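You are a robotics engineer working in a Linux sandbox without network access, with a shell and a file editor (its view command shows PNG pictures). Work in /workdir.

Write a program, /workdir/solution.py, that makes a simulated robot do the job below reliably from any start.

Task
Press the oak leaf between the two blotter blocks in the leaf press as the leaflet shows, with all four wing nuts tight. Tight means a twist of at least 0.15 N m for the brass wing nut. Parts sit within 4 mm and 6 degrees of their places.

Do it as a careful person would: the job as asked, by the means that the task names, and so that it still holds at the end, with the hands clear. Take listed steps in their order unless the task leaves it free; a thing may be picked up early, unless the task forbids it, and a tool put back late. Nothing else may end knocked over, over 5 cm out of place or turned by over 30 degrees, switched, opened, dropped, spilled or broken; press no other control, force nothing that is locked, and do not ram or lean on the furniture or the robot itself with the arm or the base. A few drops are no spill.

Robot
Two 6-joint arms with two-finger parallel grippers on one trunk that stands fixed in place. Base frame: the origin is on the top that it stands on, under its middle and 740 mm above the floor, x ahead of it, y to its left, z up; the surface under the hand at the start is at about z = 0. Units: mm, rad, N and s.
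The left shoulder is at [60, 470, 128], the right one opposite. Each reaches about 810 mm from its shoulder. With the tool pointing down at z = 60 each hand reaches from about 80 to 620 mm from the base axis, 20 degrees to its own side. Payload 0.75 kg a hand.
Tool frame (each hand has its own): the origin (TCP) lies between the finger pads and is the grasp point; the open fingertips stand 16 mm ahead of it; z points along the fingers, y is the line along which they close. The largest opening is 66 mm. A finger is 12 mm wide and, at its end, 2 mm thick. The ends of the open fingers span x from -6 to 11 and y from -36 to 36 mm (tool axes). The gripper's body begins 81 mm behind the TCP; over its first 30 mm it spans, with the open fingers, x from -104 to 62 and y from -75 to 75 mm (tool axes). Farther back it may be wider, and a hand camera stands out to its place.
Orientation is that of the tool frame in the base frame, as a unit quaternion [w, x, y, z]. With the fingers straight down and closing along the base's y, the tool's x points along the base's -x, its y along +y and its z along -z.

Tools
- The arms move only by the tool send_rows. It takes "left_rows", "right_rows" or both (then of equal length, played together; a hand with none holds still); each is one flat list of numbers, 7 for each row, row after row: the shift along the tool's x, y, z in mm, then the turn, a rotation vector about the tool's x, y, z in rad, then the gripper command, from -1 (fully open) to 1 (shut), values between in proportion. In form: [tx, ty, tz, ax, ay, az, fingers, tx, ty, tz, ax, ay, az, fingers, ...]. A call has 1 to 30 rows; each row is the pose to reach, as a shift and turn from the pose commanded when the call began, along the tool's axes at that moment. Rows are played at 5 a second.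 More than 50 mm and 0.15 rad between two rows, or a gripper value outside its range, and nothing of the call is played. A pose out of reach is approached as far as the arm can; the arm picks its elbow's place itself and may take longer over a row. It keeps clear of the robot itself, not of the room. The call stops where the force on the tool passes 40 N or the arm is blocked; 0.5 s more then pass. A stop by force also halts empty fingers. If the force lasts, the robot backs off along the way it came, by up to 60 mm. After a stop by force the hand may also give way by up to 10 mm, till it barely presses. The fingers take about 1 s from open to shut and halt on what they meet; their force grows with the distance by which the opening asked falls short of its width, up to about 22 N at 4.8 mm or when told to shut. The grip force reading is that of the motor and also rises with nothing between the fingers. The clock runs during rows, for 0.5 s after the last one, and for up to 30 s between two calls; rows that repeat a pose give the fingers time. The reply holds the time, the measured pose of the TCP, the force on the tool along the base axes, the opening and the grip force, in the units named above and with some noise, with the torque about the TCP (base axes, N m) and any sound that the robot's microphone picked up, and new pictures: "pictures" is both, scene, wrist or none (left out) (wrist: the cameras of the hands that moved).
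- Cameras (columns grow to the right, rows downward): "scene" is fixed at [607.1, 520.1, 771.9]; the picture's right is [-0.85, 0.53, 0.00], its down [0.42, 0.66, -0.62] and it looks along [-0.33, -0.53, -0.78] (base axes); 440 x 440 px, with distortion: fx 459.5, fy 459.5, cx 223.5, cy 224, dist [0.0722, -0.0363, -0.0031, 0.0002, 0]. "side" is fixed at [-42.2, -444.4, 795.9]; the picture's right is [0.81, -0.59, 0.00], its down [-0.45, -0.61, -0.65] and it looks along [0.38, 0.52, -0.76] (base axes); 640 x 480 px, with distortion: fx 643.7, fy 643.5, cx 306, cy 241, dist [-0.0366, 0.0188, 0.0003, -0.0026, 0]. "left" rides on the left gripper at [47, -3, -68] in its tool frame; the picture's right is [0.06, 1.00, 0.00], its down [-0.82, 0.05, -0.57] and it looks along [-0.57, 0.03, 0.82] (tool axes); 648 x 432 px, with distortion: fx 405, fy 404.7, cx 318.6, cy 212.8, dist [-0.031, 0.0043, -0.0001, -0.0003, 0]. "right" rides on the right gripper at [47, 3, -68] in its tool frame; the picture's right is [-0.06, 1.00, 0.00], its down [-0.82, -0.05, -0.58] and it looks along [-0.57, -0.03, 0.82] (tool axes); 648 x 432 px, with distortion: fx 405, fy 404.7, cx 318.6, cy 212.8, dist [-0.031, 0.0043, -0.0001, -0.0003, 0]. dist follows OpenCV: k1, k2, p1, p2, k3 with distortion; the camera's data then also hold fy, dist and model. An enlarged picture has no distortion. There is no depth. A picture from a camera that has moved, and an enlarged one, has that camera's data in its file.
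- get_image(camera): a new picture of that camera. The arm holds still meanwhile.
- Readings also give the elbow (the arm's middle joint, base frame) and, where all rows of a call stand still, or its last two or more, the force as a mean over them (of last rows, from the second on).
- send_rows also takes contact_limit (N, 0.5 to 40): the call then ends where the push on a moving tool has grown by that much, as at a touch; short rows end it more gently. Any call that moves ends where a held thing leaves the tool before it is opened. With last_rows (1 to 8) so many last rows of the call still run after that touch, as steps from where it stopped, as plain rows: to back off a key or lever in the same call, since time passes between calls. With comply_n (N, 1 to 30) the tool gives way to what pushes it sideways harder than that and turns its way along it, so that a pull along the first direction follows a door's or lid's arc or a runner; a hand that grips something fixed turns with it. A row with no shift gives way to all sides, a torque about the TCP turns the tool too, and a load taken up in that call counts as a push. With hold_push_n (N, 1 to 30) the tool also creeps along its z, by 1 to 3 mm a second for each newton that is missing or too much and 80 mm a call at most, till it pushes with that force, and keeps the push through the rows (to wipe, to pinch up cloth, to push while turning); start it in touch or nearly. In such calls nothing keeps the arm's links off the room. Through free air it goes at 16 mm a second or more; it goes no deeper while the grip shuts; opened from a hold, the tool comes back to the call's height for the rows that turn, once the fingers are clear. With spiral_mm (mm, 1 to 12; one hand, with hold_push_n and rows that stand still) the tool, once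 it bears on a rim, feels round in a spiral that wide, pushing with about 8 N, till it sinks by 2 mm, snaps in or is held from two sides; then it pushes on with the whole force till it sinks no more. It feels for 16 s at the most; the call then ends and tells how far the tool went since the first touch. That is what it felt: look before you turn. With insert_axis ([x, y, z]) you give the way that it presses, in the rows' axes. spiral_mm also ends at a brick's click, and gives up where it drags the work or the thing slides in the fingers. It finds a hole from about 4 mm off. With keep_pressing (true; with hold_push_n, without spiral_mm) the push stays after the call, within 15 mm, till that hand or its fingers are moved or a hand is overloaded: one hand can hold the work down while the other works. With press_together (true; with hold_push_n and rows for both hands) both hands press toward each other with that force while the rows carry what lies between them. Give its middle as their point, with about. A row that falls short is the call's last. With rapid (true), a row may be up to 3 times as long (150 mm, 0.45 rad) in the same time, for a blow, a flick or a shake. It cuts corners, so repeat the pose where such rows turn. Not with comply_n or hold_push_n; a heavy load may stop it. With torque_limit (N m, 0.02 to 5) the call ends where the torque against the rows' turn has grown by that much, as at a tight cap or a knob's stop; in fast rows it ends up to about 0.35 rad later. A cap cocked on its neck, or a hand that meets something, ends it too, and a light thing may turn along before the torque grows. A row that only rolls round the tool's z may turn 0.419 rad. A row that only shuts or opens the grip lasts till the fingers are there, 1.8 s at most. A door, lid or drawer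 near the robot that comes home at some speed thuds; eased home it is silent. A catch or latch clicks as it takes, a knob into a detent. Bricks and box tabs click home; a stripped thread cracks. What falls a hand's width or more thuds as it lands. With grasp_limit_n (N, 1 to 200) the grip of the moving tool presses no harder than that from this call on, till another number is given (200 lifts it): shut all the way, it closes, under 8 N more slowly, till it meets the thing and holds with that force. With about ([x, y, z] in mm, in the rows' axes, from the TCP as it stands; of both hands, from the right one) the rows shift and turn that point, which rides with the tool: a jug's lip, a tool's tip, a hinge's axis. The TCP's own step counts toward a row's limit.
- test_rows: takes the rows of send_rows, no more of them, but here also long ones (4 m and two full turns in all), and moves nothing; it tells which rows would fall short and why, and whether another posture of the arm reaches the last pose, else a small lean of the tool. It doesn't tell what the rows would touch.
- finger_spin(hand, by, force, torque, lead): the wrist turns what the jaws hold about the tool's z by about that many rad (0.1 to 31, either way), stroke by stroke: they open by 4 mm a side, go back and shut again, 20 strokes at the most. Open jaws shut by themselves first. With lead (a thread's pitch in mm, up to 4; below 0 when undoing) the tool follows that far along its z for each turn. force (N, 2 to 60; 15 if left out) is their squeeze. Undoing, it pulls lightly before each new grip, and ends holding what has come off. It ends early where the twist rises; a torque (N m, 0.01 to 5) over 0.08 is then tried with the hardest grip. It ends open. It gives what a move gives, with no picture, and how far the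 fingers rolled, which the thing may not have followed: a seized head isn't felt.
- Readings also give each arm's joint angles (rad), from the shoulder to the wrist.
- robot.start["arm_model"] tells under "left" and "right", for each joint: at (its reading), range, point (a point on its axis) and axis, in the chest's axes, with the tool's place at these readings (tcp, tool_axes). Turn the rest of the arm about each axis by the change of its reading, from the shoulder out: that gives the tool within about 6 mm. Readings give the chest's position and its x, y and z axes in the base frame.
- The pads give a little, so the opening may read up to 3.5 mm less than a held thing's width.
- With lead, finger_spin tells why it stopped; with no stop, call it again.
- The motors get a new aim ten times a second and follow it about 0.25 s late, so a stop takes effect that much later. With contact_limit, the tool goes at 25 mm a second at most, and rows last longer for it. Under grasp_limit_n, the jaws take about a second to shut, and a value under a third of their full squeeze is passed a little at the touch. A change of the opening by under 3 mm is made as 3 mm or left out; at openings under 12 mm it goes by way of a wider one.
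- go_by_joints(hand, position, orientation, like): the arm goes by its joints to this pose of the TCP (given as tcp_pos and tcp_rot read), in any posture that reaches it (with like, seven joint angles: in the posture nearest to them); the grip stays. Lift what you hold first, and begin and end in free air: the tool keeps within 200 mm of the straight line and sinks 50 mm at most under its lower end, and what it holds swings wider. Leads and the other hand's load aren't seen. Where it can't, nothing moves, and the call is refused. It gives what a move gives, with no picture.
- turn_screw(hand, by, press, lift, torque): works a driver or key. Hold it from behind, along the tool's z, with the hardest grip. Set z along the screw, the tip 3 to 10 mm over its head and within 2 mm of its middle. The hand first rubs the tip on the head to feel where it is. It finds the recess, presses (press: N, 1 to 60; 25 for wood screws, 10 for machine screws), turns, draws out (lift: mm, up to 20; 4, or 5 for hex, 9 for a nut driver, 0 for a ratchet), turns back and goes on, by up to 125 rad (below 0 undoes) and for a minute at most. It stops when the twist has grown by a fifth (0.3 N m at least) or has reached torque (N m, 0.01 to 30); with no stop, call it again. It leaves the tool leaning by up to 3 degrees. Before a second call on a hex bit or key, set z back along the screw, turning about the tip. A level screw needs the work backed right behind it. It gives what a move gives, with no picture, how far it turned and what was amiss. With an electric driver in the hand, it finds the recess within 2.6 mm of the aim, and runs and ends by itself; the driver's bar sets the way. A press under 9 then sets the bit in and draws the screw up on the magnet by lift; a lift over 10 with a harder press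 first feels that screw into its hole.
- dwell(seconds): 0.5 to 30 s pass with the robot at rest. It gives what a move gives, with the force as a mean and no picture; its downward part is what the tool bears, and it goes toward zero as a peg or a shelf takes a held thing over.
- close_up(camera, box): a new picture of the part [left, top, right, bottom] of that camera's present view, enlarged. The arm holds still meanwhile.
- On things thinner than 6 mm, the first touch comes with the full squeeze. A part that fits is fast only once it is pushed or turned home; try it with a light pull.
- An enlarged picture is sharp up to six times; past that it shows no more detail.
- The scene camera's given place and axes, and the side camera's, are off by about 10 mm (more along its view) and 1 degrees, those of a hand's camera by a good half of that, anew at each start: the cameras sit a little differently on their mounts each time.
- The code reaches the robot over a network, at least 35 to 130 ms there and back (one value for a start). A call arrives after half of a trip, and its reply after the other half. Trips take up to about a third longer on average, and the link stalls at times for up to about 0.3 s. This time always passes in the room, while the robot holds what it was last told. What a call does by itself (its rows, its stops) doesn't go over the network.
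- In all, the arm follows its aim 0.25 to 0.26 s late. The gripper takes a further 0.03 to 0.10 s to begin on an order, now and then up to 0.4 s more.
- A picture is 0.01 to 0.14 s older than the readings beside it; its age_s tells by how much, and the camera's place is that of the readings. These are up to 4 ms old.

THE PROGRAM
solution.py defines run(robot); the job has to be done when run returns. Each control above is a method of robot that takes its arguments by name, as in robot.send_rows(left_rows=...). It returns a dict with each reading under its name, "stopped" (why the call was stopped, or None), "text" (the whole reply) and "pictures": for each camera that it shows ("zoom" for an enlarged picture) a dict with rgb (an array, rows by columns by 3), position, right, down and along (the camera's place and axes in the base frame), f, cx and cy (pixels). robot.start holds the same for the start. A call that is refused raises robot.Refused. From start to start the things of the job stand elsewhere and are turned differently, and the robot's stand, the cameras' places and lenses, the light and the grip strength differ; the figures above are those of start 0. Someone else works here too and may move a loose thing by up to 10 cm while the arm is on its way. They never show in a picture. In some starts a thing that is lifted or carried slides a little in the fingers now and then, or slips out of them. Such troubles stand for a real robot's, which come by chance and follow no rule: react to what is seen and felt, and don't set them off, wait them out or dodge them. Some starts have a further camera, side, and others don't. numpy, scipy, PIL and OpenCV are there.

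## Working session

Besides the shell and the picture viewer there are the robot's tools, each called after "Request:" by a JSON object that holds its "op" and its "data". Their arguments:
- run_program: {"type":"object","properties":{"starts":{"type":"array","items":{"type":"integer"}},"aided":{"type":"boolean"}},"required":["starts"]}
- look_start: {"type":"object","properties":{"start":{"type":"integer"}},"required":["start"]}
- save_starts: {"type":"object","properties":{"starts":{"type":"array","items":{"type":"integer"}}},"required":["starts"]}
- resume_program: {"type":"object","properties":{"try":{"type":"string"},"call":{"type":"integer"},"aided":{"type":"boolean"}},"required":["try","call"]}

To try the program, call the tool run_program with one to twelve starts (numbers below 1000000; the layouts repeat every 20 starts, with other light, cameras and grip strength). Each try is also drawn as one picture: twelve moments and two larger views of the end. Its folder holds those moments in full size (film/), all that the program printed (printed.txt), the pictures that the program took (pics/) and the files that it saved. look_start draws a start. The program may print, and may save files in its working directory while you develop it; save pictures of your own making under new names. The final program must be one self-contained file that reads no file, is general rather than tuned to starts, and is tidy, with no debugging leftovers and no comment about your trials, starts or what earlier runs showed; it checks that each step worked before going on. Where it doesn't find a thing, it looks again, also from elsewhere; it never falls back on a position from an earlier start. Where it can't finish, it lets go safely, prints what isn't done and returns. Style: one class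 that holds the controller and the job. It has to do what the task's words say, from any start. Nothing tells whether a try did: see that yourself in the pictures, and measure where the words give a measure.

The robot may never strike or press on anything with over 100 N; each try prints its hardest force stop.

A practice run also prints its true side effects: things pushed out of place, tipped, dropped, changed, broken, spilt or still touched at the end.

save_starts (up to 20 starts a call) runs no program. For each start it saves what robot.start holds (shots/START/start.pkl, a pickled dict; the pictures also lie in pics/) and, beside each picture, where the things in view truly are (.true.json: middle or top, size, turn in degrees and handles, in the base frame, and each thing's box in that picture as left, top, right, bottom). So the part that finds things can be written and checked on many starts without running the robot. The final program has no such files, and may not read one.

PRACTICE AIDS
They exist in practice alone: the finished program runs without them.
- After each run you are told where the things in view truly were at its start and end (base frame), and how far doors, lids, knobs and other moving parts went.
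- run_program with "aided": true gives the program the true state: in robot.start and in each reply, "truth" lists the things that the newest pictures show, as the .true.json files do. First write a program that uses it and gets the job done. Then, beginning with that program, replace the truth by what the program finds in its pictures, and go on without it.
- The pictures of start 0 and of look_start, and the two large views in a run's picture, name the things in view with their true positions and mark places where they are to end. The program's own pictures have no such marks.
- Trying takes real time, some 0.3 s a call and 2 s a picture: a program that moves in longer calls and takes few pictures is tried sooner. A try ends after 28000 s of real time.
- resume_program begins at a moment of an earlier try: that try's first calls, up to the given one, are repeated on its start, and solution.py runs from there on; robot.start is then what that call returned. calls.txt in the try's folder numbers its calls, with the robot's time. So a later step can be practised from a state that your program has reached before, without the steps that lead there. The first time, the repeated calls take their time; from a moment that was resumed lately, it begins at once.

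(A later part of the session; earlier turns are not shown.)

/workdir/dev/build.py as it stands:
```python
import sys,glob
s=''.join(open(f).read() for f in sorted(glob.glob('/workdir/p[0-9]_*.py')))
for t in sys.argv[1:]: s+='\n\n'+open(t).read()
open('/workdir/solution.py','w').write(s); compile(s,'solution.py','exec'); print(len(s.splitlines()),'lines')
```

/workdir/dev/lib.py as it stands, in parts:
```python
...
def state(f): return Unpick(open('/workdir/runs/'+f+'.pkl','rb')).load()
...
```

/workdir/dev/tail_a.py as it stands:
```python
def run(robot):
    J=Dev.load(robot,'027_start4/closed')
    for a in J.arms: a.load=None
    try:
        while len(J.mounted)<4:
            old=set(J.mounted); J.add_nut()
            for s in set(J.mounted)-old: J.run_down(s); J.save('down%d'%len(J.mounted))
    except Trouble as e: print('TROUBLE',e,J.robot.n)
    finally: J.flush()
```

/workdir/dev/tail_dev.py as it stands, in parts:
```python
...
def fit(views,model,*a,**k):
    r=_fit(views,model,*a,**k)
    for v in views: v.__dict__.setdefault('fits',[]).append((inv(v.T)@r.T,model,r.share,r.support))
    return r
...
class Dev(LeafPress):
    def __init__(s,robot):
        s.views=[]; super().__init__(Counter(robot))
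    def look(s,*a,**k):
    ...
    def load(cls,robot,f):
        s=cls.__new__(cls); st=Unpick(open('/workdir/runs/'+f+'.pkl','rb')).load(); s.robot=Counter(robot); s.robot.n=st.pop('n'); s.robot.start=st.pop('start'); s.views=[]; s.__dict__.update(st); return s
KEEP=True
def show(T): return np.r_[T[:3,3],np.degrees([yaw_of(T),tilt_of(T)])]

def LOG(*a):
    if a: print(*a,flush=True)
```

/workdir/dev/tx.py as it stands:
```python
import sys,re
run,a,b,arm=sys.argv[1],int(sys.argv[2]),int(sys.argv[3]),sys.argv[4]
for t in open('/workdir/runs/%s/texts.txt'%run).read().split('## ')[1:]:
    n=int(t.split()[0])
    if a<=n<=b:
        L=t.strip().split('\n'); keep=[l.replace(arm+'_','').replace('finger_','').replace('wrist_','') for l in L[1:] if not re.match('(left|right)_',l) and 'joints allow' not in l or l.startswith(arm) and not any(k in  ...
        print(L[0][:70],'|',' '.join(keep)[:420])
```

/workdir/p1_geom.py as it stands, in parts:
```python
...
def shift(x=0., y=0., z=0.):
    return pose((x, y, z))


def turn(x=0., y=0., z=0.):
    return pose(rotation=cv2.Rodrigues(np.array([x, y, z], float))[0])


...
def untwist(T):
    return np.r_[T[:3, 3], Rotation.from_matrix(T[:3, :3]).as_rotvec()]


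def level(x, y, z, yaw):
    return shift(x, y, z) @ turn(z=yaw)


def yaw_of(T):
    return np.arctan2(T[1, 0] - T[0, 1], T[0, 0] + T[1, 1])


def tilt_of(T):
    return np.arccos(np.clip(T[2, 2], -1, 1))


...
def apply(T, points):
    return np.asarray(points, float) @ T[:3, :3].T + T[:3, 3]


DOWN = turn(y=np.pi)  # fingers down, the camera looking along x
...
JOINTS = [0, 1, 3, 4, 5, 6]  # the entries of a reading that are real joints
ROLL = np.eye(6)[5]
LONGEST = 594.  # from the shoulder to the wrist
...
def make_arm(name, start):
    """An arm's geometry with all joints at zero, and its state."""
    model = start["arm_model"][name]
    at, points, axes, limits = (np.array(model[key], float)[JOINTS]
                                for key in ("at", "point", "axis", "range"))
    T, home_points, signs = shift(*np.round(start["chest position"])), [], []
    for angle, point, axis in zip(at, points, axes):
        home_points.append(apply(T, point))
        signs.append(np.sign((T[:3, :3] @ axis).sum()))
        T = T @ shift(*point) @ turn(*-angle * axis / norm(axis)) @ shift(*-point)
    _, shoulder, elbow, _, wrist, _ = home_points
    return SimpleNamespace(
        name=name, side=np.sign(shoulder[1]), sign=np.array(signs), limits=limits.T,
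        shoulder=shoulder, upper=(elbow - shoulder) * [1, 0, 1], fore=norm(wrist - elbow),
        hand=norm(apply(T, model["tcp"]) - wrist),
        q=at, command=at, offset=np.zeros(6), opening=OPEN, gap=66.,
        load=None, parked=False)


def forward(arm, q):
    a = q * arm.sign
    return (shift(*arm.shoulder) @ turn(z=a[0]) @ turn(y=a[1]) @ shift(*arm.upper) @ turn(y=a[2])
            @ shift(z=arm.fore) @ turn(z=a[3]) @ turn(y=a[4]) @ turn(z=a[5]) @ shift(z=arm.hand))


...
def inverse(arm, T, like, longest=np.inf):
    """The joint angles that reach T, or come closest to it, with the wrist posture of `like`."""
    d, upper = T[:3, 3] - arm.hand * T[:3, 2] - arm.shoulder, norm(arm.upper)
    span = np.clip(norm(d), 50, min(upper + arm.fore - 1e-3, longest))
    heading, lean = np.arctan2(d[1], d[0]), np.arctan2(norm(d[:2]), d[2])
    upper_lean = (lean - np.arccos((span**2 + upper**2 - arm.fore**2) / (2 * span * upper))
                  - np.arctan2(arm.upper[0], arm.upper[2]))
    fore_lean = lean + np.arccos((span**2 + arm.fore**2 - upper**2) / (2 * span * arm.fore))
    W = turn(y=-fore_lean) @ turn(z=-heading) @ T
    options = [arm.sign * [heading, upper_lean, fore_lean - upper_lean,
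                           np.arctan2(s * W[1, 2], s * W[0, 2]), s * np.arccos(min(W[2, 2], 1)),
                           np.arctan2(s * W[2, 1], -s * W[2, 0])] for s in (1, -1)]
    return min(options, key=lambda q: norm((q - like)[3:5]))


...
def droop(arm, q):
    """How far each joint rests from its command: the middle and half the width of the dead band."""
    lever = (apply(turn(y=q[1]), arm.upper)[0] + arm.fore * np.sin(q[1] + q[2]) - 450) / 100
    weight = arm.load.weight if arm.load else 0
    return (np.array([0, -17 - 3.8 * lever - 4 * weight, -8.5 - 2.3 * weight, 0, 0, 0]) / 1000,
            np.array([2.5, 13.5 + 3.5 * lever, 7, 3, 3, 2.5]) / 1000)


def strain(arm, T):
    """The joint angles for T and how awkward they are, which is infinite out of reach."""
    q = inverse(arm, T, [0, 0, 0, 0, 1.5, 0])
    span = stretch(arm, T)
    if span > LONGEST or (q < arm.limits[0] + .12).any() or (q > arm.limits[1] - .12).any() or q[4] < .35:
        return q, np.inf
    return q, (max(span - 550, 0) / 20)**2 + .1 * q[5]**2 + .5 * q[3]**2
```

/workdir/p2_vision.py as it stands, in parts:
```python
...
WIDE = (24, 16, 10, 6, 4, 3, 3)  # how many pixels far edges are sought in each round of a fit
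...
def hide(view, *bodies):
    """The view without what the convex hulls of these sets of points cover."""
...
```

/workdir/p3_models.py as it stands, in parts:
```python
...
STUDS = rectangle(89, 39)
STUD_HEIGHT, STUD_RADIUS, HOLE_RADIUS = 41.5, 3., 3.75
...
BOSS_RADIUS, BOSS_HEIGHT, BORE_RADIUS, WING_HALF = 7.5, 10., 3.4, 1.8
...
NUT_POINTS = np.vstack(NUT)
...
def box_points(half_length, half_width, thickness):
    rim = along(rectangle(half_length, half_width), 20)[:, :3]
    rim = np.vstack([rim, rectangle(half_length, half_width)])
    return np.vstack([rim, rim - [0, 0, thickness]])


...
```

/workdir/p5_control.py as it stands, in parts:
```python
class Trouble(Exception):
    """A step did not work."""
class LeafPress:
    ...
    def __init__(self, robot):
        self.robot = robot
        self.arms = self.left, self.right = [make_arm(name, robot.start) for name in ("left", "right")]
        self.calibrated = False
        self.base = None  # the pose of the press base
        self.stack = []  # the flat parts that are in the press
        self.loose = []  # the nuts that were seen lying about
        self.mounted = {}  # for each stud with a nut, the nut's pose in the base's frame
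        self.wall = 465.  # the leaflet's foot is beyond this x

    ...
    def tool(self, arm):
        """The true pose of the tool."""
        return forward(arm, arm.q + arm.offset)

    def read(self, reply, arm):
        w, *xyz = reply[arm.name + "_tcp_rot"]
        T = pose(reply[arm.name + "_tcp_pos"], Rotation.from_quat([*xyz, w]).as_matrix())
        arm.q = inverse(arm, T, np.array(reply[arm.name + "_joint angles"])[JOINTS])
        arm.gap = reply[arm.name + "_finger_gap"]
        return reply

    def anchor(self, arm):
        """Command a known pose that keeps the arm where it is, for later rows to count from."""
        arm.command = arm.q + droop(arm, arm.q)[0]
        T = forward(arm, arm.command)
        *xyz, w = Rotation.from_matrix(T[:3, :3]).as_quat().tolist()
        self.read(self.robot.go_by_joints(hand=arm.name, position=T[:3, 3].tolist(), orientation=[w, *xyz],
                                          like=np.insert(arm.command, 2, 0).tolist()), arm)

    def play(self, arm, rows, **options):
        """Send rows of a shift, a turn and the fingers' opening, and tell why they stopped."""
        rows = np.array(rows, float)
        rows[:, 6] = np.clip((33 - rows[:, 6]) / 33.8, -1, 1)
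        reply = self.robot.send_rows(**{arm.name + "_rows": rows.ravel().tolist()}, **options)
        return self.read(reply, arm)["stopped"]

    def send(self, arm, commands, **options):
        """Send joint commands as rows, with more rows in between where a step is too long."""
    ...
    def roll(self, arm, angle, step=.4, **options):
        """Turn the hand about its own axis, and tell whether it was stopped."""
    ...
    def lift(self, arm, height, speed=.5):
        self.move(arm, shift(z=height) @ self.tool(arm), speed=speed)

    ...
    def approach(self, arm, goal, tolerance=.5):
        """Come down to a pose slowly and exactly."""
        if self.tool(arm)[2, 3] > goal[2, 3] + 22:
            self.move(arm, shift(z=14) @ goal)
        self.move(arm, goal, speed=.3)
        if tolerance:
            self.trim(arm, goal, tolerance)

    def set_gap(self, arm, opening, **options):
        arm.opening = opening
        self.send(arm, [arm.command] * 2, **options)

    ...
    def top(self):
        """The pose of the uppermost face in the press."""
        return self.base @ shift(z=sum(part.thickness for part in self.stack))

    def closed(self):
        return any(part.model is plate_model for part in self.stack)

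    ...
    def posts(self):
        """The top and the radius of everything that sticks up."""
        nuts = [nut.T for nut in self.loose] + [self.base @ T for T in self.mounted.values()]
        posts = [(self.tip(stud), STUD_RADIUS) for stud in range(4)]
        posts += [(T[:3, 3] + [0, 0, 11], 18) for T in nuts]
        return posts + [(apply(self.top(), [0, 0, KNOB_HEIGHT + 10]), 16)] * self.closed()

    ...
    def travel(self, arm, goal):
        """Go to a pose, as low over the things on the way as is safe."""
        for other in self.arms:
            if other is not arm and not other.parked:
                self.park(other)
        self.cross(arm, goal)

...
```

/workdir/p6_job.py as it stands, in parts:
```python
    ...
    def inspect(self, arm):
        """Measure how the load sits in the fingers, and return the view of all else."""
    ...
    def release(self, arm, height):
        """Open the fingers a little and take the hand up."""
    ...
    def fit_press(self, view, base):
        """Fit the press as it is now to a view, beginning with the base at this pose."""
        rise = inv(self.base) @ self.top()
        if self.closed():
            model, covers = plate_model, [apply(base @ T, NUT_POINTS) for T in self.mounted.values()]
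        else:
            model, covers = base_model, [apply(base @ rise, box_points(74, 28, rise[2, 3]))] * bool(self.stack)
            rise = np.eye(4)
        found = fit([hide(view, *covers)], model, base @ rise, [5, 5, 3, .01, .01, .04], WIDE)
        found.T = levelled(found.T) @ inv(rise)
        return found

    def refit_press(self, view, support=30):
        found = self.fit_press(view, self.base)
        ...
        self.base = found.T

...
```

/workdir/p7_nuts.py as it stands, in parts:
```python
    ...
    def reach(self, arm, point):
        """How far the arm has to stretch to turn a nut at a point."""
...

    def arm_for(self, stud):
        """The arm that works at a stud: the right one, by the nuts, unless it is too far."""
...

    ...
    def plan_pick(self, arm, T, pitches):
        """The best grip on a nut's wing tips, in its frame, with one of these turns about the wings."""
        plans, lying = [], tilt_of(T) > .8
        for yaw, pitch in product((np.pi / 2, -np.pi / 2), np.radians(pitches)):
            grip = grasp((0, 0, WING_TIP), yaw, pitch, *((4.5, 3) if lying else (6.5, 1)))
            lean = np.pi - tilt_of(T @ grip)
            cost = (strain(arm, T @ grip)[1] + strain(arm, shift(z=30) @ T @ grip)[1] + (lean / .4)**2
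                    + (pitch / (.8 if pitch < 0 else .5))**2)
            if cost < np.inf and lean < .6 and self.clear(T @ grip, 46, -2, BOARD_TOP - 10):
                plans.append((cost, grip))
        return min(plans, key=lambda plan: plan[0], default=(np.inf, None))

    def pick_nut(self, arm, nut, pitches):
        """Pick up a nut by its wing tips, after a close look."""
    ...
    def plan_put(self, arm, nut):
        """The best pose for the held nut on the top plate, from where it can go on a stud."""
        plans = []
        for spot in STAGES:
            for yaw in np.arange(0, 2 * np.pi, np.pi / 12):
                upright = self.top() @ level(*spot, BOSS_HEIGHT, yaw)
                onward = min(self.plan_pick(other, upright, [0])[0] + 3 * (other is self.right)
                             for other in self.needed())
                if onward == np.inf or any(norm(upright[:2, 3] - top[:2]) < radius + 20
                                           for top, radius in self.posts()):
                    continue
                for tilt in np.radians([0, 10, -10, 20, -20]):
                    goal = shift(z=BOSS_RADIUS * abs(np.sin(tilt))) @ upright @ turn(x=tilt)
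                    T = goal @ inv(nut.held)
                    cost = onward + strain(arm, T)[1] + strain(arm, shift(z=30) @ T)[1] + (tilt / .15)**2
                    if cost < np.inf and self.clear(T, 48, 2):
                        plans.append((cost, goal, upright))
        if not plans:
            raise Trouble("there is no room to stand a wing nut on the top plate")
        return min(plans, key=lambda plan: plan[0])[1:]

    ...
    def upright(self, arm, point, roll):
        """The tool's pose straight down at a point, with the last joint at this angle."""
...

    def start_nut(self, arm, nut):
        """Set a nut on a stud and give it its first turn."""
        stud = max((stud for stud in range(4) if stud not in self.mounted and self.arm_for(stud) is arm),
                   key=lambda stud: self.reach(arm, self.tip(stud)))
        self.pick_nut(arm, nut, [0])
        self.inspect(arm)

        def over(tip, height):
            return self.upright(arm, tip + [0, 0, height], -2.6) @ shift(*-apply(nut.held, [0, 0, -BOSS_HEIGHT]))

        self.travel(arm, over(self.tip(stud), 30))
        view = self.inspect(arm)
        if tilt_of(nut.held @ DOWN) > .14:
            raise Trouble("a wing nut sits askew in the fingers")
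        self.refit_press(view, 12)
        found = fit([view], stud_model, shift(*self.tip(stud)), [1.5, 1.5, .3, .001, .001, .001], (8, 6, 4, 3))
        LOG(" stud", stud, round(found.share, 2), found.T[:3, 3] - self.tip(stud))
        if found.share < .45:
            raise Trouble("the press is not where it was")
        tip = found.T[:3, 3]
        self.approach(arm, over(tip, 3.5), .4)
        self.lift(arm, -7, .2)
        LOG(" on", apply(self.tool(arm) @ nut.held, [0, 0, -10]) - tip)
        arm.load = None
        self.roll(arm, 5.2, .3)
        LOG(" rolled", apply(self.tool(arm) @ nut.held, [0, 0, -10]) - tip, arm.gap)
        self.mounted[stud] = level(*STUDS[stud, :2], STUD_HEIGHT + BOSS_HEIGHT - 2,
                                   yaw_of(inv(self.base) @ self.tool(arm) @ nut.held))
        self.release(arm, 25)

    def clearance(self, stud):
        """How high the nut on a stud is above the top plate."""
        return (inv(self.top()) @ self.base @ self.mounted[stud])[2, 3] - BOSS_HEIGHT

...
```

View /tmp/m.png

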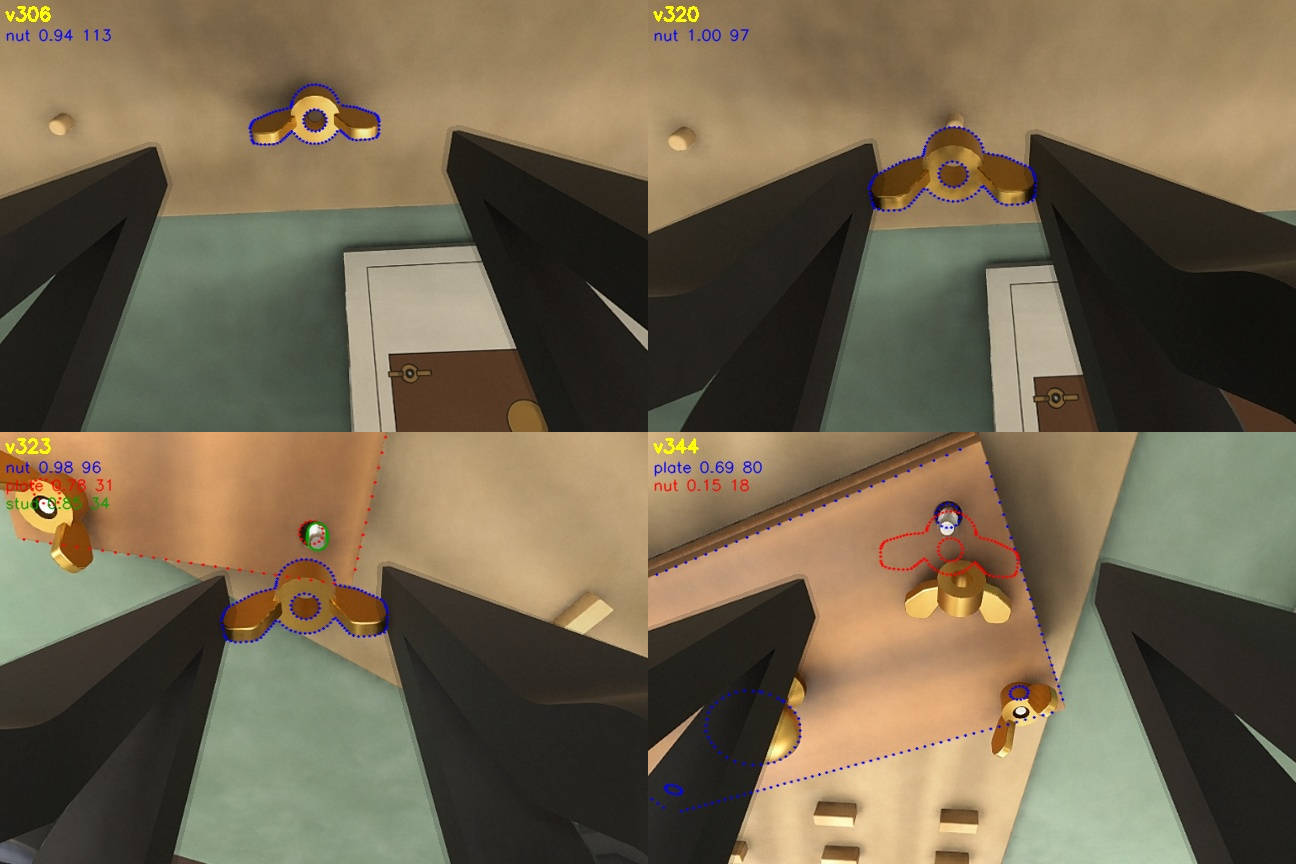

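```bash
cd /workdir
python3 - <<'E'
s=open('p1_geom.py').read()
s=s.replace("ROLL = np.eye(6)[5]","SHOULDER, ROLL = np.eye(6)[[1, 5]]")
open('p1_geom.py','w').write(s)
s=open('p5_control.py').read()
s=s.replace('''    def set_gap(self''','''    def sink(self, arm, goal, height, push):
        """Come down the last millimetres by the shoulder alone, so as not to stray sideways."""
        per_mm = SHOULDER / norm((goal[:3, 3] - arm.shoulder)[:2])
        self.approach(arm, forward(arm, inverse(arm, goal, arm.q) - height * per_mm), .4)
        LOG(" hover", untwist(inv(goal) @ self.tool(arm)) * [1, 1, 1, 57, 57, 57])
        way = droop(arm, arm.q)[1] * SHOULDER + (self.tool(arm)[2, 3] - goal[2, 3] + push) * per_mm
        self.send(arm, np.linspace(arm.command, arm.command + way, int(height + push) + 2)[1:])
        LOG(" sunk", untwist(inv(goal) @ self.tool(arm)) * [1, 1, 1, 57, 57, 57])

    def set_gap(self''')
open('p5_control.py','w').write(s)
s=open('p6_job.py').read()
s=s.replace('''        rise = inv(self.base) @ self.top()
        if self.closed():
            model, covers = plate_model, [apply(base @ T, NUT_POINTS) for T in self.mounted.values()]
        else:
            model, covers = base_model, [apply(base @ rise, box_points(74, 28, rise[2, 3]))] * bool(self.stack)
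            rise = np.eye(4)
        found = fit([hide(view, *covers)], model, base @ rise, [5, 5, 3, .01, .01, .04], WIDE)
''','''        rise = inv(self.base) @ self.top()
        if self.closed():
            view = hide(view, *[apply(base @ T, NUT_POINTS) for T in self.mounted.values()])
            found = fit([view], plate_model, base @ rise, [5, 5, .2, .005, .005, .04], WIDE)
            found.T[2, 3] = self.top()[2, 3]
        else:
            view = hide(view, *[apply(base @ rise, box_points(74, 28, rise[2, 3]))] * bool(self.stack))
            found, rise = fit([view], base_model, base, [5, 5, 3, .01, .01, .04], WIDE), np.eye(4)
''')
open('p6_job.py','w').write(s)
s=open('p7_nuts.py').read()
i=s.index("    def start_nut"); j=s.index("    def clearance")
s=s[:i]+'''    def over_stud(self, arm, tip, height):
        """The tool's pose with the held nut's foot this high over a stud, wound back for turning."""
        foot = apply(arm.load.held, [0, 0, -BOSS_HEIGHT])
        return self.upright(arm, tip + [0, 0, height], -2.6) @ shift(*-foot)

    def locate_stud(self, arm, stud):
        """Measure the tip of a stud from two places beside each other, with a nut in the hand."""
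        over, views = self.over_stud(arm, self.tip(stud), 32), []
        for T in (over @ shift(x=-30), over):
            self.travel(arm, T)
            views.append(self.inspect(arm))
            self.refit_press(views[-1], 12)
        found = fit(views, stud_model, shift(*self.tip(stud)), [2, 2, 2, .001, .001, .001], (10, 8, 6, 4, 3, 3))
        LOG(" stud", stud, round(found.share, 2), found.T[:3, 3] - self.tip(stud))
        if found.share < .55:
            raise Trouble("the press is not where it was")
        return found.T[:3, 3]

    def start_nut(self, arm, nut):
        """Set a nut on a stud and give it its first turn."""
        stud = max((stud for stud in range(4) if stud not in self.mounted and self.arm_for(stud) is arm),
                   key=lambda stud: self.reach(arm, self.tip(stud)))
        self.pick_nut(arm, nut, [0])
        self.inspect(arm)
        for _ in range(3):
            tip = self.locate_stud(arm, stud)
            if tilt_of(nut.held @ DOWN) > .14:
                raise Trouble("a wing nut sits askew in the fingers")
            self.sink(arm, self.over_stud(arm, tip, 0), 4, 4)
            self.roll(arm, 5.2, .3)
            self.inspect(arm)
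            foot = apply(self.tool(arm) @ nut.held, [0, 0, -BOSS_HEIGHT]) - tip
            LOG(" rolled", foot, arm.gap)
            if -4.5 < foot[2] < -.7 and norm(foot[:2]) < 4:
                self.mounted[stud] = level(*STUDS[stud, :2], STUD_HEIGHT + BOSS_HEIGHT + foot[2],
                                           yaw_of(inv(self.base) @ self.tool(arm) @ nut.held))
                self.seats[stud] = tip[2] + (self.top()[2, 3] - self.tip(stud)[2]) + BOSS_HEIGHT
                self.release(arm, 25)
                return
            self.lift(arm, 25)
        raise Trouble("a wing nut does not go on its stud")

'''+s[j:]
s=s.replace("return (inv(self.top()) @ self.base @ self.mounted[stud])[2, 3] - BOSS_HEIGHT","return (self.base @ self.mounted[stud])[2, 3] - self.seats[stud]")
open('p7_nuts.py','w').write(s)
s=open('p5_control.py').read()
s=s.replace("        self.wall = 465.","        self.seats = {}  # for each of these, the height at which the nut meets the top plate\n        self.wall = 465.")
open('p5_control.py','w').write(s)
E
sed -i 's/for a in J.arms: a.load=None/J.seats={}/' dev/tail_a.py
python3 dev/build.py dev/tail_dev.py dev/tail_a.py
```

```text
1432 lines
```

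Request:
{"op": "resume_program", "data": {"try": "027_start4", "call": 196}}

```text
start 4: the program ran to its end; ended at 706 s after 249 calls; force stops 0; side effects: none; picture: runs/037_start4/film.png
truly, at the start (base frame, mm): leaf press base middle [297.0, 29.0, 40.0], turned 25.0 degrees; blotter block middle [210.0, 220.0, 26.0], turned -90.0 degrees; blotter block middle [390.0, 220.0, 26.0], turned -90.0 degrees; orange oak leaf middle [300.0, 225.0, 22.0], turned -90.0 degrees; press top plate middle [230.0, -255.0, 43.0], turned -90.0 degrees; brass wing nut middle [335.0, -215.0, 20.0], turned -90.0 degrees; brass wing nut middle [405.0, -215.0, 20.0], turned -90.0 degrees; brass wing nut middle [335.0, -295.0, 20.0], turned -90.0 degrees; brass wing nut middle [405.0, -295.0, 20.0], turned -90.0 degrees; press parts board middle [305.0, -15.0, 11.0], turned -90.0 degrees; leaf press leaflet middle [561.0, 4.0, 133.0], turned -89.0 degrees
truly, at the end (base frame, mm): leaf press base middle [297.0, 26.0, 40.0], turned 26.0 degrees; press top plate middle [297.0, 27.0, 72.0], turned -154.0 degrees; brass wing nut middle [335.0, -215.0, 20.0], turned -90.0 degrees; brass wing nut middle [220.0, -5.0, 73.0], turned -5.0 degrees; brass wing nut middle [200.0, 22.0, 74.0], turned -117.0 degrees; brass wing nut middle [234.0, -48.0, 74.0], turned -124.0 degrees; press parts board middle [305.0, -15.0, 11.0], turned -90.0 degrees; leaf press leaflet middle [561.0, 4.0, 133.0], turned -89.0 degrees
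  nut? 0.98 0.94 [ 397.82 -301.27   19.47   89.46    0.48]
 at [-0.02 -0.33 -0.73]
 held wing nut 1.0 [-0.29  0.54  0.33 -0.81 -0.19 -0.06] 35.1
 held wing nut 0.98 [-0.02 -0.08 -0.22 -0.44 -0.12  0.17] 35.1
 press 0.75 24 [-0.01  0.41  0.   -0.38]
 held wing nut 0.99 [-0.   -0.02 -0.   -0.04 -0.1  -0.03] 35.1
 press 0.63 26 [ 0.22 -0.03  0.   -0.11]
 stud 2 0.88 [ 0.91 -1.14 -1.07]
 hover [ 0.4  -0.21 -4.41 -0.04  0.15  0.12]
 sunk [ 1.37 -0.35 -0.24 -0.1   0.01  0.11]
 held wing nut 0.93 [ 0.04 -0.49  1.76  1.86  0.11  2.3 ] 35.1
 rolled [-1.68  0.64 -2.37] 35.1
 press 0.89 76 [-1.37 -0.75  0.    0.28]
  see 0.96 [ 0.44 -0.96 -1.5   0.85  0.72  0.13] clear 4.69
  see 0.97 [-0.27 -0.22  0.52  1.14  0.24 -0.13] clear 5.22
  turn 2.40 34.8 None -0.03
  see 0.96 [-0.79  0.4  -0.12 -1.05  0.08 -1.76] clear 5.10
  turn 3.13 34.8 None 0.1
  see 0.99 [-0.06  0.02 -0.34  0.83  0.04  0.26] clear 4.76
  turn 3.11 34.8 None 0.01
  see 0.98 [ 0.35  0.93 -0.77 -1.11  0.1  -0.16] clear 3.99
  centre [ 0.77  0.66  1.31  0.17 -0.23  0.05]
  turn 3.16 34.8 None 0.0
  see 0.99 [-0.48 -0.98 -0.37  0.99 -0.16 -0.21] clear 3.62
  centre [ 1.6   0.88  0.38  0.01 -0.37  0.  ]
  turn 3.13 34.8 None 0.04
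  see 0.98 [-0.09  0.49 -0.65 -0.96 -0.    0.21] clear 2.97
  turn 3.14 34.8 None 0.09
  see 0.97 [-0.45  0.05 -0.54  0.92  0.16 -0.18] clear 2.43
  turn 3.14 34.8 None 0.09
  see 0.99 [ 0.1  -0.36 -0.48 -0.95 -0.01 -0.24] clear 1.95
  turn 3.14 34.8 None -0.02
  see 0.95 [-0.18 -0.32 -0.55  0.94  0.09  0.13] clear 1.40
  centre [ 1.29  0.58  1.64 -0.15 -0.02 -0.51]
  turn 3.15 34.8 None 0.06
  see 0.93 [ 0.49  0.56 -0.31 -1.01  0.12 -0.05] clear 1.09
  turn 3.13 34.8 None 0.02
  see 0.94 [-0.08 -0.03 -0.64  1.    0.15 -0.26] clear 0.44
saved down2 call 411 t 639.9
nut [ 399.8  -220.88   20.87   89.02    0.  ] []
  nut? 0.98 0.96 [ 398.58 -220.9    19.37   89.43    0.47]
 at [ 0.04 -0.37 -0.26]
 held wing nut 0.99 [-0.25  0.07  0.69 -0.47 -0.55  0.03] 35.1
 stand [216.64 -11.11  74.98 174.57   0.  ] [ 216.64   -9.84   89.75 -165.37  179.16] (array([ 1.25,  0.5 ,  1.32, -0.01,  1.33, -0.22]), np.float64(0.005083009851986088))
 held wing nut 0.98 [ 0.04  0.05  0.1  -0.5   0.17 -0.12] 35.1
 put [ 0.26 -0.73 -0.49  0.    0.09 -0.04]
nut [216.64 -11.11  74.98 174.57   0.  ] ['left']
  nut? 0.91 0.92 [216.68  -8.    73.6   -5.53   0.69]
  nut? 0.91 0.93 [216.47  -9.8   73.47  -5.16   0.64]
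  nut? 0.92 0.95 [216.66  -7.93  73.95 174.46   0.69]
TROUBLE a wing nut is not where it was 445
```

```bash
cd /workdir && head -22 runs/037_start4/printed.txt | tail -17; grep -c turn runs/037_start4/printed.txt; grep -n "saved" runs/037_start4/printed.txt; awk '/turn/{s+=$2} /saved/{print s; s=0}' runs/037_start4/printed.txt
python3 - <<'E'
s=open('p7_nuts.py').read()
s=s.replace('''            cost = (strain(arm, T @ grip)[1] + strain(arm, shift(z=30) @ T @ grip)[1] + (lean / .4)**2
                    + (pitch / (.8 if pitch < 0 else .5))**2)
''','''            q, awkward = strain(arm, T @ grip)
            cost = (awkward + strain(arm, shift(z=30) @ T @ grip)[1] + (lean / .4)**2
                    + (pitch / (.8 if pitch < 0 else .5))**2 + .1 * abs(q[5] - arm.q[5]))
''')
s=s.replace('''                if onward == np.inf or any(norm(upright[:2, 3] - top[:2]) < radius + 20
                                           for top, radius in self.posts()):
                    continue
''','''                room = min(norm(upright[:2, 3] - top[:2]) - radius for top, radius in self.posts())
                if onward == np.inf or room < 20:
                    continue
''').replace("cost = onward + strain(arm, T)[1]","cost = onward + 30 / room + strain(arm, T)[1]")
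open('p7_nuts.py','w').write(s)
E
sed -i "s#027_start4/closed#037_start4/down2#; /J.seats={}/d" dev/tail_a.py
python3 dev/build.py dev/tail_dev.py dev/tail_a.py
```

```text
  nut? 0.98 0.95 [ 327.94 -300.27   19.6    89.41    0.77]
 at [-0.49  0.35 -0.08]
 held wing nut 0.98 [-0.19  0.71  0.45 -0.64 -0.28  0.07] 35.1
 held wing nut 0.96 [-0.02 -0.21 -0.43 -0.3  -0.02  0.01] 35.1
 press 0.69 35 [ 1.18  1.07  0.   -0.37]
 held wing nut 0.98 [ 0.01  0.01  0.01 -0.02 -0.19  0.17] 35.1
 press 0.6 34 [ 1.   -0.24  0.    0.27]
 stud 1 0.95 [-0.15 -0.98 -0.75]
 hover [ 0.49  0.07 -3.89 -0.22  0.14 -0.17]
 sunk [ 0.2  -0.49  0.49 -0.28 -0.01 -0.18]
 held wing nut 0.89 [-0.04 -0.3  -0.06  1.11  0.46  0.81] 35.1
 rolled [-2.08  0.82 -2.2 ] 35.1
 press 0.95 14 [-1.82 -1.48  0.    0.22]
  see 0.95 [-0.19  0.15 -1.23  0.76  0.4  -0.01] clear 4.81
  see 0.97 [-0.07 -0.11  0.34  1.    0.04 -0.2 ] clear 5.14
  centre [-0.28  0.48 -1.81  0.12  0.01  0.29]
  turn 2.37 35.1 None 0.05
20
45:saved down1 call 312 t 483.9
85:saved down2 call 411 t 639.9
30.64
30.63
1432 lines
```

Request:
{"op": "resume_program", "data": {"try": "037_start4", "call": 411}}

```text
start 4: the program ran to its end; ended at 753 s after 84 calls; force stops 0; side effects: press nut is still touched; picture: runs/038_start4/film.png
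truly, at the start (base frame, mm): leaf press base middle [297.0, 29.0, 40.0], turned 25.0 degrees; blotter block middle [210.0, 220.0, 26.0], turned -90.0 degrees; blotter block middle [390.0, 220.0, 26.0], turned -90.0 degrees; orange oak leaf middle [300.0, 225.0, 22.0], turned -90.0 degrees; press top plate middle [230.0, -255.0, 43.0], turned -90.0 degrees; brass wing nut middle [335.0, -215.0, 20.0], turned -90.0 degrees; brass wing nut middle [405.0, -215.0, 20.0], turned -90.0 degrees; brass wing nut middle [335.0, -295.0, 20.0], turned -90.0 degrees; brass wing nut middle [405.0, -295.0, 20.0], turned -90.0 degrees; press parts board middle [305.0, -15.0, 11.0], turned -90.0 degrees; leaf press leaflet middle [561.0, 4.0, 133.0], turned -89.0 degrees
truly, at the end (base frame, mm): leaf press base middle [297.0, 27.0, 40.0], turned 26.0 degrees; press top plate middle [297.0, 27.0, 72.0], turned -154.0 degrees; brass wing nut middle [335.0, -215.0, 20.0], turned -90.0 degrees; brass wing nut middle [394.0, 31.0, 79.0], turned -135.0 degrees; press parts board middle [305.0, -15.0, 11.0], turned -90.0 degrees; leaf press leaflet middle [561.0, 4.0, 133.0], turned -89.0 degrees
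nut [ 399.8  -220.88   20.87   89.02    0.  ] []
  nut? 0.97 0.96 [ 398.81 -220.93   19.45   89.49    0.68]
 at [-0.04 -0.35  0.  ]
 held wing nut 0.99 [-0.16  0.37  0.54 -0.23 -0.07 -0.02] 35.1
 stand [ 216.64  -11.11   74.98 -170.43    0.  ] [216.36  -9.67  89.63 160.99 179.59] (array([ 1.25,  0.5 ,  1.32, -0.01,  1.33, -0.49]), np.float64(0.023763740991061495))
 held wing nut 0.94 [ 0.01 -0.01  0.04 -0.21 -0.01 -0.06] 35.1
 put [ 0.14 -0.39 -0.34 -0.11  0.29  0.16]
nut [ 216.64  -11.11   74.98 -170.43    0.  ] ['left']
  nut? 0.97 0.92 [215.89  -8.68  73.73   9.57   0.68]
 at [-0.12 -0.34  0.68]
 held wing nut 0.96 [-1.09 -0.55  0.49  0.43  0.24  0.25] 35.1
 held wing nut 0.89 [ 0.01 -0.16  0.23  0.75 -0.06  0.02] 35.1
 press 0.84 96 [-0.46 -1.64  0.    0.45]
 held wing nut 0.89 [ 0.02  0.03 -0.01 -0.14 -0.02  0.02] 35.1
 press 0.61 90 [0.96 0.1  0.   0.  ]
 stud 3 0.96 [ 0.4   0.72 -0.65]
 hover [ 0.03 -0.06 -4.04 -0.24 -0.09 -0.12]
 sunk [-0.19 -0.03  1.07  0.12 -0.13 -0.13]
 held wing nut 0.93 [ 0.04  0.07  0.23 -1.2  -0.42  0.04] 35.1
 rolled [-0.63 -1.21 -1.34] 35.1
 press 1.0 30 [-1.8   1.4   0.    0.13]
  see 0.99 [ 0.47 -0.38 -1.35 -0.56 -0.09  0.12] clear 5.46
  see 0.94 [-0.21  0.27  0.48 -0.69 -0.35  0.07] clear 5.94
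  centre [  0.86  -0.18 -12.03   1.72   0.57  -0.08]
TROUBLE the fingers missed a wing nut 495
```

```bash
cd /workdir && python3 dev/tx.py 038_start4 470 495 left; grep -A22 "^## 48[0-9] " runs/038_start4/texts.txt | grep "left_joint"
```

```text
470 send_rows {} [15]  | time: 730.4 tcp_pos: [395.0, 29.8, 110.9] force: [17.8, -23.9, 2.9] torque: [0.23, 0.28, -0.04] gap: 46.1 force: 0.0
471 send_rows {} [2]  | time: 731.6 tcp_pos: [394.5, 30.4, 111.4] force: [-2.8, 4.4, -4.9] torque: [-0.21, -0.27, 0.01] gap: 66.1 force: 0.0
472 get_image {'camera': 'left'} []  | taken
473 send_rows {} [2]  | time: 733.1 tcp_pos: [394.9, 29.9, 111.1] force: [17.0, -21.5, 3.6] torque: [0.23, 0.27, -0.02] gap: 48.1 force: 0.1
474 send_rows {} [4]  | time: 734.5 tcp_pos: [393.2, 31.8, 84.5] force: [15.6, -21.2, 0.3] torque: [0.25, 0.23, 0.0] gap: 48.1 force: 0.1
475 send_rows {} [1]  | time: 735.2 tcp_pos: [394.0, 31.3, 79.3] force: [8.7, -11.0, 2.4] torque: [0.21, 0.28, 0.0] gap: 48.1 force: 0.0
476 send_rows {} [2]  | time: 736.2 tcp_pos: [393.9, 31.2, 78.9] force: [8.7, -12.3, 3.8] torque: [0.21, 0.27, 0.02] gap: 48.1 force: 0.1
477 send_rows {} [1]  | time: 737.1 tcp_pos: [394.8, 31.2, 80.5] force: [-0.2, 0.0, 2.0] torque: [0.19, 0.2, 0.0] gap: 48.1 force: 0.1
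478 send_rows {} [2]  | time: 738.0 tcp_pos: [395.0, 30.9, 80.3] force: [5.1, -8.0, 2.9] torque: [0.24, 0.25, 0.02] gap: 48.1 force: 0.1
479 send_rows {} [1]  | time: 738.8 tcp_pos: [395.1, 31.0, 80.3] force: [-1.2, 2.3, 0.6] torque: [0.21, 0.26, -0.01] gap: 48.1 force: 0.0
480 send_rows {} [2]  | time: 739.8 tcp_pos: [395.2, 30.9, 80.3] force: [-1.9, 2.2, 0.4] torque: [0.12, 0.23, -0.01] gap: 48.1 force: 0.2
481 send_rows {} [1]  | time: 740.5 tcp_pos: [396.3, 31.8, 80.2] force: [-4.7, 6.9, -0.5] torque: [0.1, 0.23, 0.03] gap: 48.1 force: 0.1
482 send_rows {} [2]  | time: 741.5 tcp_pos: [396.5, 31.6, 80.2] force: [-2.5, 3.6, 0.4] torque: [0.21, 0.27, 0.02] gap: 48.1 force: 0.0
483 send_rows {} [1]  | time: 742.3 tcp_pos: [396.8, 30.9, 81.0] force: [-11.9, 14.8, -2.7] torque: [-0.23, -0.08, -0.01] gap: 48.1 force: 0.1
484 send_rows {} [2]  | time: 743.2 tcp_pos: [396.9, 30.8, 81.1] force: [-9.7, 14.4, -2.7] torque: [-0.24, -0.06, -0.01] gap: 48.1 force: 0.1
485 get_image {'camera': 'left'} []  | taken
486 send_rows {} [3]  | time: 744.8 tcp_pos: [393.7, 30.8, 86.8] force: [-10.0, 12.5, -4.4] torque: [-0.21, -0.27, 0.02] gap: 48.1 force: 0.1
487 send_rows {} [1]  | time: 745.5 tcp_pos: [395.3, 30.6, 86.2] force: [4.8, -5.3, 4.4] torque: [0.22, 0.28, 0.03] gap: 48.1 force: 0.0
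488 send_rows {} [2]  | time: 746.5 tcp_pos: [395.2, 30.9, 85.0] force: [3.9, -5.5, 3.9] torque: [0.22, 0.3, 0.01] gap: 48.1 force: 0.0
489 send_rows {} [1]  | time: 747.3 tcp_pos: [394.9, 30.7, 84.9] force: [2.4, -2.6, 2.0] torque: [-0.04, 0.07, -0.06] gap: 48.1 force: 0.0
490 send_rows {} [2]  | time: 748.2 tcp_pos: [394.8, 30.8, 84.7] force: [4.0, -3.5, 2.2] torque: [-0.03, 0.12, -0.04] gap: 48.1 force: 0.1
491 send_rows {} [1]  | time: 749.0 tcp_pos: [395.6, 32.0, 81.6] force: [8.9, -10.7, 3.5] torque: [0.23, 0.25, 0.0] gap: 48.1 force: 0.1
492 send_rows {} [2]  | time: 750.0 tcp_pos: [395.6, 32.1, 81.4] force: [7.6, -10.3, 3.3] torque: [0.25, 0.27, -0.02] gap: 48.1 force: 0.0
493 send_rows {} [1]  | time: 750.7 tcp_pos: [395.6, 31.5, 82.3] force: [-9.3, 13.4, -3.7] torque: [-0.33, -0.14, -0.03] gap: 48.1 force: 0.0
494 send_rows {} [2]  | time: 751.7 tcp_pos: [395.6, 31.3, 82.4] force: [-10.0, 13.7, -3.4] torque: [-0.31, -0.12, -0.03] gap: 48.1 force: 0.0
495 send_rows {} [2]  | time: 752.9 tcp_pos: [396.0, 31.0, 82.3] force: [-10.8, 13.7, -0.4] torque: [-0.3, -0.26, -0.02] gap: 32.8 force: 9.0
left_joint angles: [0.932, 0.782, 0.0, 0.853, -0.037, 1.51, 0.112]
left_joint angles: [0.932, 0.782, 0.0, 0.853, -0.045, 1.51, 0.112]
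left_joint angles: [0.932, 0.782, 0.0, 0.853, -0.045, 1.508, 0.112]
left_joint angles: [0.932, 0.782, 0.0, 0.85, -0.045, 1.508, 0.112]
left_joint angles: [0.932, 0.782, 0.0, 0.85, -0.045, 1.508, 0.112]
left_joint angles: [0.927, 0.784, 0.0, 0.829, -0.017, 1.541, 0.098]
left_joint angles: [0.929, 0.782, 0.0, 0.831, -0.024, 1.532, 0.099]
left_joint angles: [0.929, 0.782, 0.0, 0.834, -0.024, 1.529, 0.099]
left_joint angles: [0.93, 0.782, 0.0, 0.836, -0.03, 1.529, 0.103]
```

```bash
cd /workdir && python3 dev/tx.py 038_start4 452 470 left; awk '/^## 46[3-9] /,/^## 471/' runs/038_start4/texts.txt | grep -v "^right_\|^left_[tfw]" | cut -c1-250
```

```text
452 send_rows {} [3]  | time: 698.9 tcp_pos: [222.6, -4.5, 107.3] force: [1.0, -1.2, -7.1] torque: [-0.29, -0.16, -0.01] gap: 35.1 force: 12.6
453 get_image {'camera': 'left'} []  | taken
454 send_rows {} [23]  | time: 704.8 tcp_pos: [368.6, 19.3, 126.9] force: [16.2, -23.9, 4.0] torque: [0.27, 0.2, 0.02] gap: 35.1 force: 12.8
455 get_image {'camera': 'left'} []  | taken
456 send_rows {} [3]  | time: 706.4 tcp_pos: [399.0, 32.0, 125.1] force: [-13.5, 18.2, -5.3] torque: [-0.27, -0.19, 0.04] gap: 35.1 force: 13.1
457 get_image {'camera': 'left'} []  | taken
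458 send_rows {} [2]  | time: 707.9 tcp_pos: [399.7, 31.7, 111.2] force: [18.1, -22.3, 2.7] torque: [0.23, 0.19, 0.03] gap: 35.1 force: 12.4
459 send_rows {} [3]  | time: 709.1 tcp_pos: [398.4, 31.9, 97.6] force: [16.3, -21.1, 1.6] torque: [0.28, 0.23, -0.01] gap: 35.1 force: 12.3
460 send_rows {} [1]  | time: 709.9 tcp_pos: [398.0, 31.4, 97.7] force: [2.1, -2.1, -0.2] torque: [-0.01, -0.17, 0.0] gap: 35.1 force: 12.9
461 send_rows {} [2]  | time: 710.8 tcp_pos: [398.0, 31.4, 97.8] force: [2.9, -3.3, -2.0] torque: [0.0, -0.13, 0.01] gap: 35.1 force: 13.0
462 send_rows {} [9]  | time: 713.2 tcp_pos: [397.8, 31.3, 92.7] force: [-12.9, 16.9, 2.0] torque: [-0.34, -0.08, -0.02] gap: 35.1 force: 12.8
463 send_rows {} [18]  | time: 714.7 tcp_pos: [397.3, 30.0, 92.2] force: [0.6, -1.2, 8.0] torque: [0.05, 0.22, 0.03] gap: 35.1 force: 12.6 left hand out of reach, approached as far as the arm can: row 5 (row 5: joint 6 at its end (1 is at the shoulder); short by 1.0 mm and 0.244 rad)
464 get_image {'camera': 'left'} []  | taken
465 send_rows {'grasp_limit_n': 200} [2]  | time: 716.7 tcp_pos: [397.5, 29.9, 91.9] force: [8.5, -11.1, 3.4] torque: [0.22, 0.27, 0.01] gap: 39.1 force: 0.0
466 send_rows {'grasp_limit_n': 200} [2]  | time: 718.3 tcp_pos: [397.9, 29.5, 91.7] force: [9.0, -10.8, 3.3] torque: [0.22, 0.27, 0.0] gap: 46.1 force: 0.0
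467 send_rows {} [3]  | time: 719.1 tcp_pos: [397.4, 30.0, 95.0] force: [-13.8, 17.4, -4.3] torque: [-0.34, -0.15, 0.01] gap: 46.1 force: 0.2 left hand out of reach, approached as far as the arm can: row 1 (row 1: joint 6 at its end (1 is at the shoulder); short by 2.0 mm and 0.105 rad)
468 send_rows {} [2]  | time: 720.1 tcp_pos: [396.0, 29.6, 98.7] force: [-13.3, 18.0, -3.9] torque: [-0.32, -0.12, -0.05] gap: 46.1 force: 0.0
469 send_rows {} [30]  | time: 726.9 tcp_pos: [394.5, 29.2, 122.0] force: [16.1, -22.7, 2.8] torque: [0.23, 0.24, -0.03] gap: 46.1 force: 0.0
470 send_rows {} [15]  | time: 730.4 tcp_pos: [395.0, 29.8, 110.9] force: [17.8, -23.9, 2.9] torque: [0.23, 0.28, -0.04] gap: 46.1 force: 0.0
## 463 send_rows {} [18] 
time: 714.7
left_joint angles: [0.922, 0.794, 0.0, 0.789, -0.012, 1.564, -3.056]
left hand out of reach, approached as far as the arm can: row 5 (row 5: joint 6 at its end (1 is at the shoulder); short by 1.0 mm and 0.244 rad)
left joints allow a turn about the tool's z of: [0.0, -6.109]
## 464 get_image {'camera': 'left'} [] 
taken
## 465 send_rows {'grasp_limit_n': 200} [2] 
time: 716.7
left_mean force: [8.78, -11.37, 4.02]
left_joint angles: [0.922, 0.794, 0.0, 0.791, -0.014, 1.56, -3.058]
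left joints allow a turn about the tool's z of: [0.0, -6.109]
## 466 send_rows {'grasp_limit_n': 200} [2] 
time: 718.3
left_mean force: [8.28, -10.66, 3.48]
left_joint angles: [0.922, 0.794, 0.0, 0.792, -0.014, 1.559, -3.058]
left joints allow a turn about the tool's z of: [0.0, -6.109]
## 467 send_rows {} [3] 
time: 719.1
left_joint angles: [0.922, 0.803, 0.0, 0.764, -0.016, 1.588, -3.06]
left hand out of reach, approached as far as the arm can: row 1 (row 1: joint 6 at its end (1 is at the shoulder); short by 2.0 mm and 0.105 rad)
left joints allow a turn about the tool's z of: [0.0, -6.109]
## 468 send_rows {} [2] 
time: 720.1
left_joint angles: [0.925, 0.813, 0.0, 0.733, -0.019, 1.62, -3.058]
left joints allow a turn about the tool's z of: [0.0, -6.109]
## 469 send_rows {} [30] 
time: 726.9
left_joint angles: [0.929, 0.813, 0.0, 0.654, -0.021, 1.695, -0.974]
left joints allow a turn about the tool's z of: [2.094, -4.014]
## 470 send_rows {} [15] 
time: 730.4
left_joint angles: [0.927, 0.796, 0.0, 0.723, -0.017, 1.635, 0.091]
left joints allow a turn about the tool's z of: [3.142, -2.967]
## 471 send_rows {} [2] 
```

```bash
cd /workdir && python3 - <<'E'
s=open('p1_geom.py').read()
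s=s.replace('''    """An arm's geometry with all joints at zero, and its state."""''','''    """An arm's geometry with all joints at zero, and its state. Both arms count angles alike."""''')
s=s.replace("sign=np.array(signs), limits=limits.T,","sign=np.array(signs), limits=np.sort(limits.T * signs, 0),")
s=s.replace("q=at, command=at, offset","q=at * signs, command=None, offset")
s=s.replace('''    a = q * arm.sign
    return (shift(*arm.shoulder) @ turn(z=a[0]) @ turn(y=a[1]) @ shift(*arm.upper) @ turn(y=a[2])
            @ shift(z=arm.fore) @ turn(z=a[3]) @ turn(y=a[4]) @ turn(z=a[5]) @ shift(z=arm.hand))''','''    return (shift(*arm.shoulder) @ turn(z=q[0]) @ turn(y=q[1]) @ shift(*arm.upper) @ turn(y=q[2])
            @ shift(z=arm.fore) @ turn(z=q[3]) @ turn(y=q[4]) @ turn(z=q[5]) @ shift(z=arm.hand))''')
s=s.replace('''    options = [arm.sign * [heading, upper_lean, fore_lean - upper_lean,
                           np.arctan2(s * W[1, 2], s * W[0, 2]), s * np.arccos(min(W[2, 2], 1)),
                           np.arctan2(s * W[2, 1], -s * W[2, 0])] for s in (1, -1)]''','''    options = np.array([[heading, upper_lean, fore_lean - upper_lean,
                         np.arctan2(s * W[1, 2], s * W[0, 2]), s * np.arccos(min(W[2, 2], 1)),
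                         np.arctan2(s * W[2, 1], -s * W[2, 0])] for s in (1, -1)])''')
open('p1_geom.py','w').write(s)
s=open('p5_control.py').read()
s=s.replace('''np.array(reply[arm.name + "_joint angles"])[JOINTS])''','''np.array(reply[arm.name + "_joint angles"])[JOINTS] * arm.sign)''')
s=s.replace("like=np.insert(arm.command, 2, 0).tolist())","like=np.insert(arm.command * arm.sign, 2, 0).tolist())")
s=s.replace('''        return self.read(reply, arm)["stopped"]
''','''        self.read(reply, arm)
        return reply["stopped"] or ("out of reach" if "out of reach" in reply["text"] else None)
''')
open('p5_control.py','w').write(s)
s=open('dev/tail_dev.py').read()
s=s.replace("s.__dict__.update(st); return s","""s.__dict__.update(st)
        if not st.get('signed'):
            for a in s.arms: a.q=a.q*a.sign; a.command=a.command*a.sign; a.offset=a.offset*a.sign
        s.signed=True; s.__dict__.setdefault('seats',{}); return s""").replace("s.views=[]; super()","s.views=[]; s.signed=True; super()")
open('dev/tail_dev.py','w').write(s)
E
cat > /tmp/a.py <<'E'
exec(open('/workdir/dev/lib.py').read())
s=pickle.load(open('/workdir/shots/6/start.pkl','rb'))
for n in ('left','right'):
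    a=make_arm(n,s); print(a.sign,a.limits,a.q,forward(a,a.q)[:3,3],s[n+'_tcp_pos'],inverse(a,forward(a,a.q),a.q))
E
python3 /tmp/a.py; grep -l "out of reach" runs/*/texts.txt; python3 dev/build.py dev/tail_dev.py dev/tail_a.py
```

```text
[-1.  1.  1. -1.  1. -1.] [[-3.05 -1.82  0.03 -3.05 -1.83 -3.05]
 [ 3.05  1.22  3.11  3.05  2.2   3.05]] [-1.1   0.6   0.69 -0.    1.87 -1.1 ] [288.06  20.13 223.68] [288.1, 20.1, 223.8] [-1.1   0.6   0.69 -0.    1.87 -1.1 ]
[1. 1. 1. 1. 1. 1.] [[-3.05 -1.82  0.03 -3.05 -1.83 -3.05]
 [ 3.05  1.22  3.11  3.05  2.2   3.05]] [ 0.51 -0.07  1.66  0.    1.57  0.5 ] [ 352.47 -307.05  226.2 ] [352.4, -306.9, 226.2] [ 0.51 -0.07  1.66  0.    1.57  0.5 ]
runs/038_start4/texts.txt
1435 lines
```

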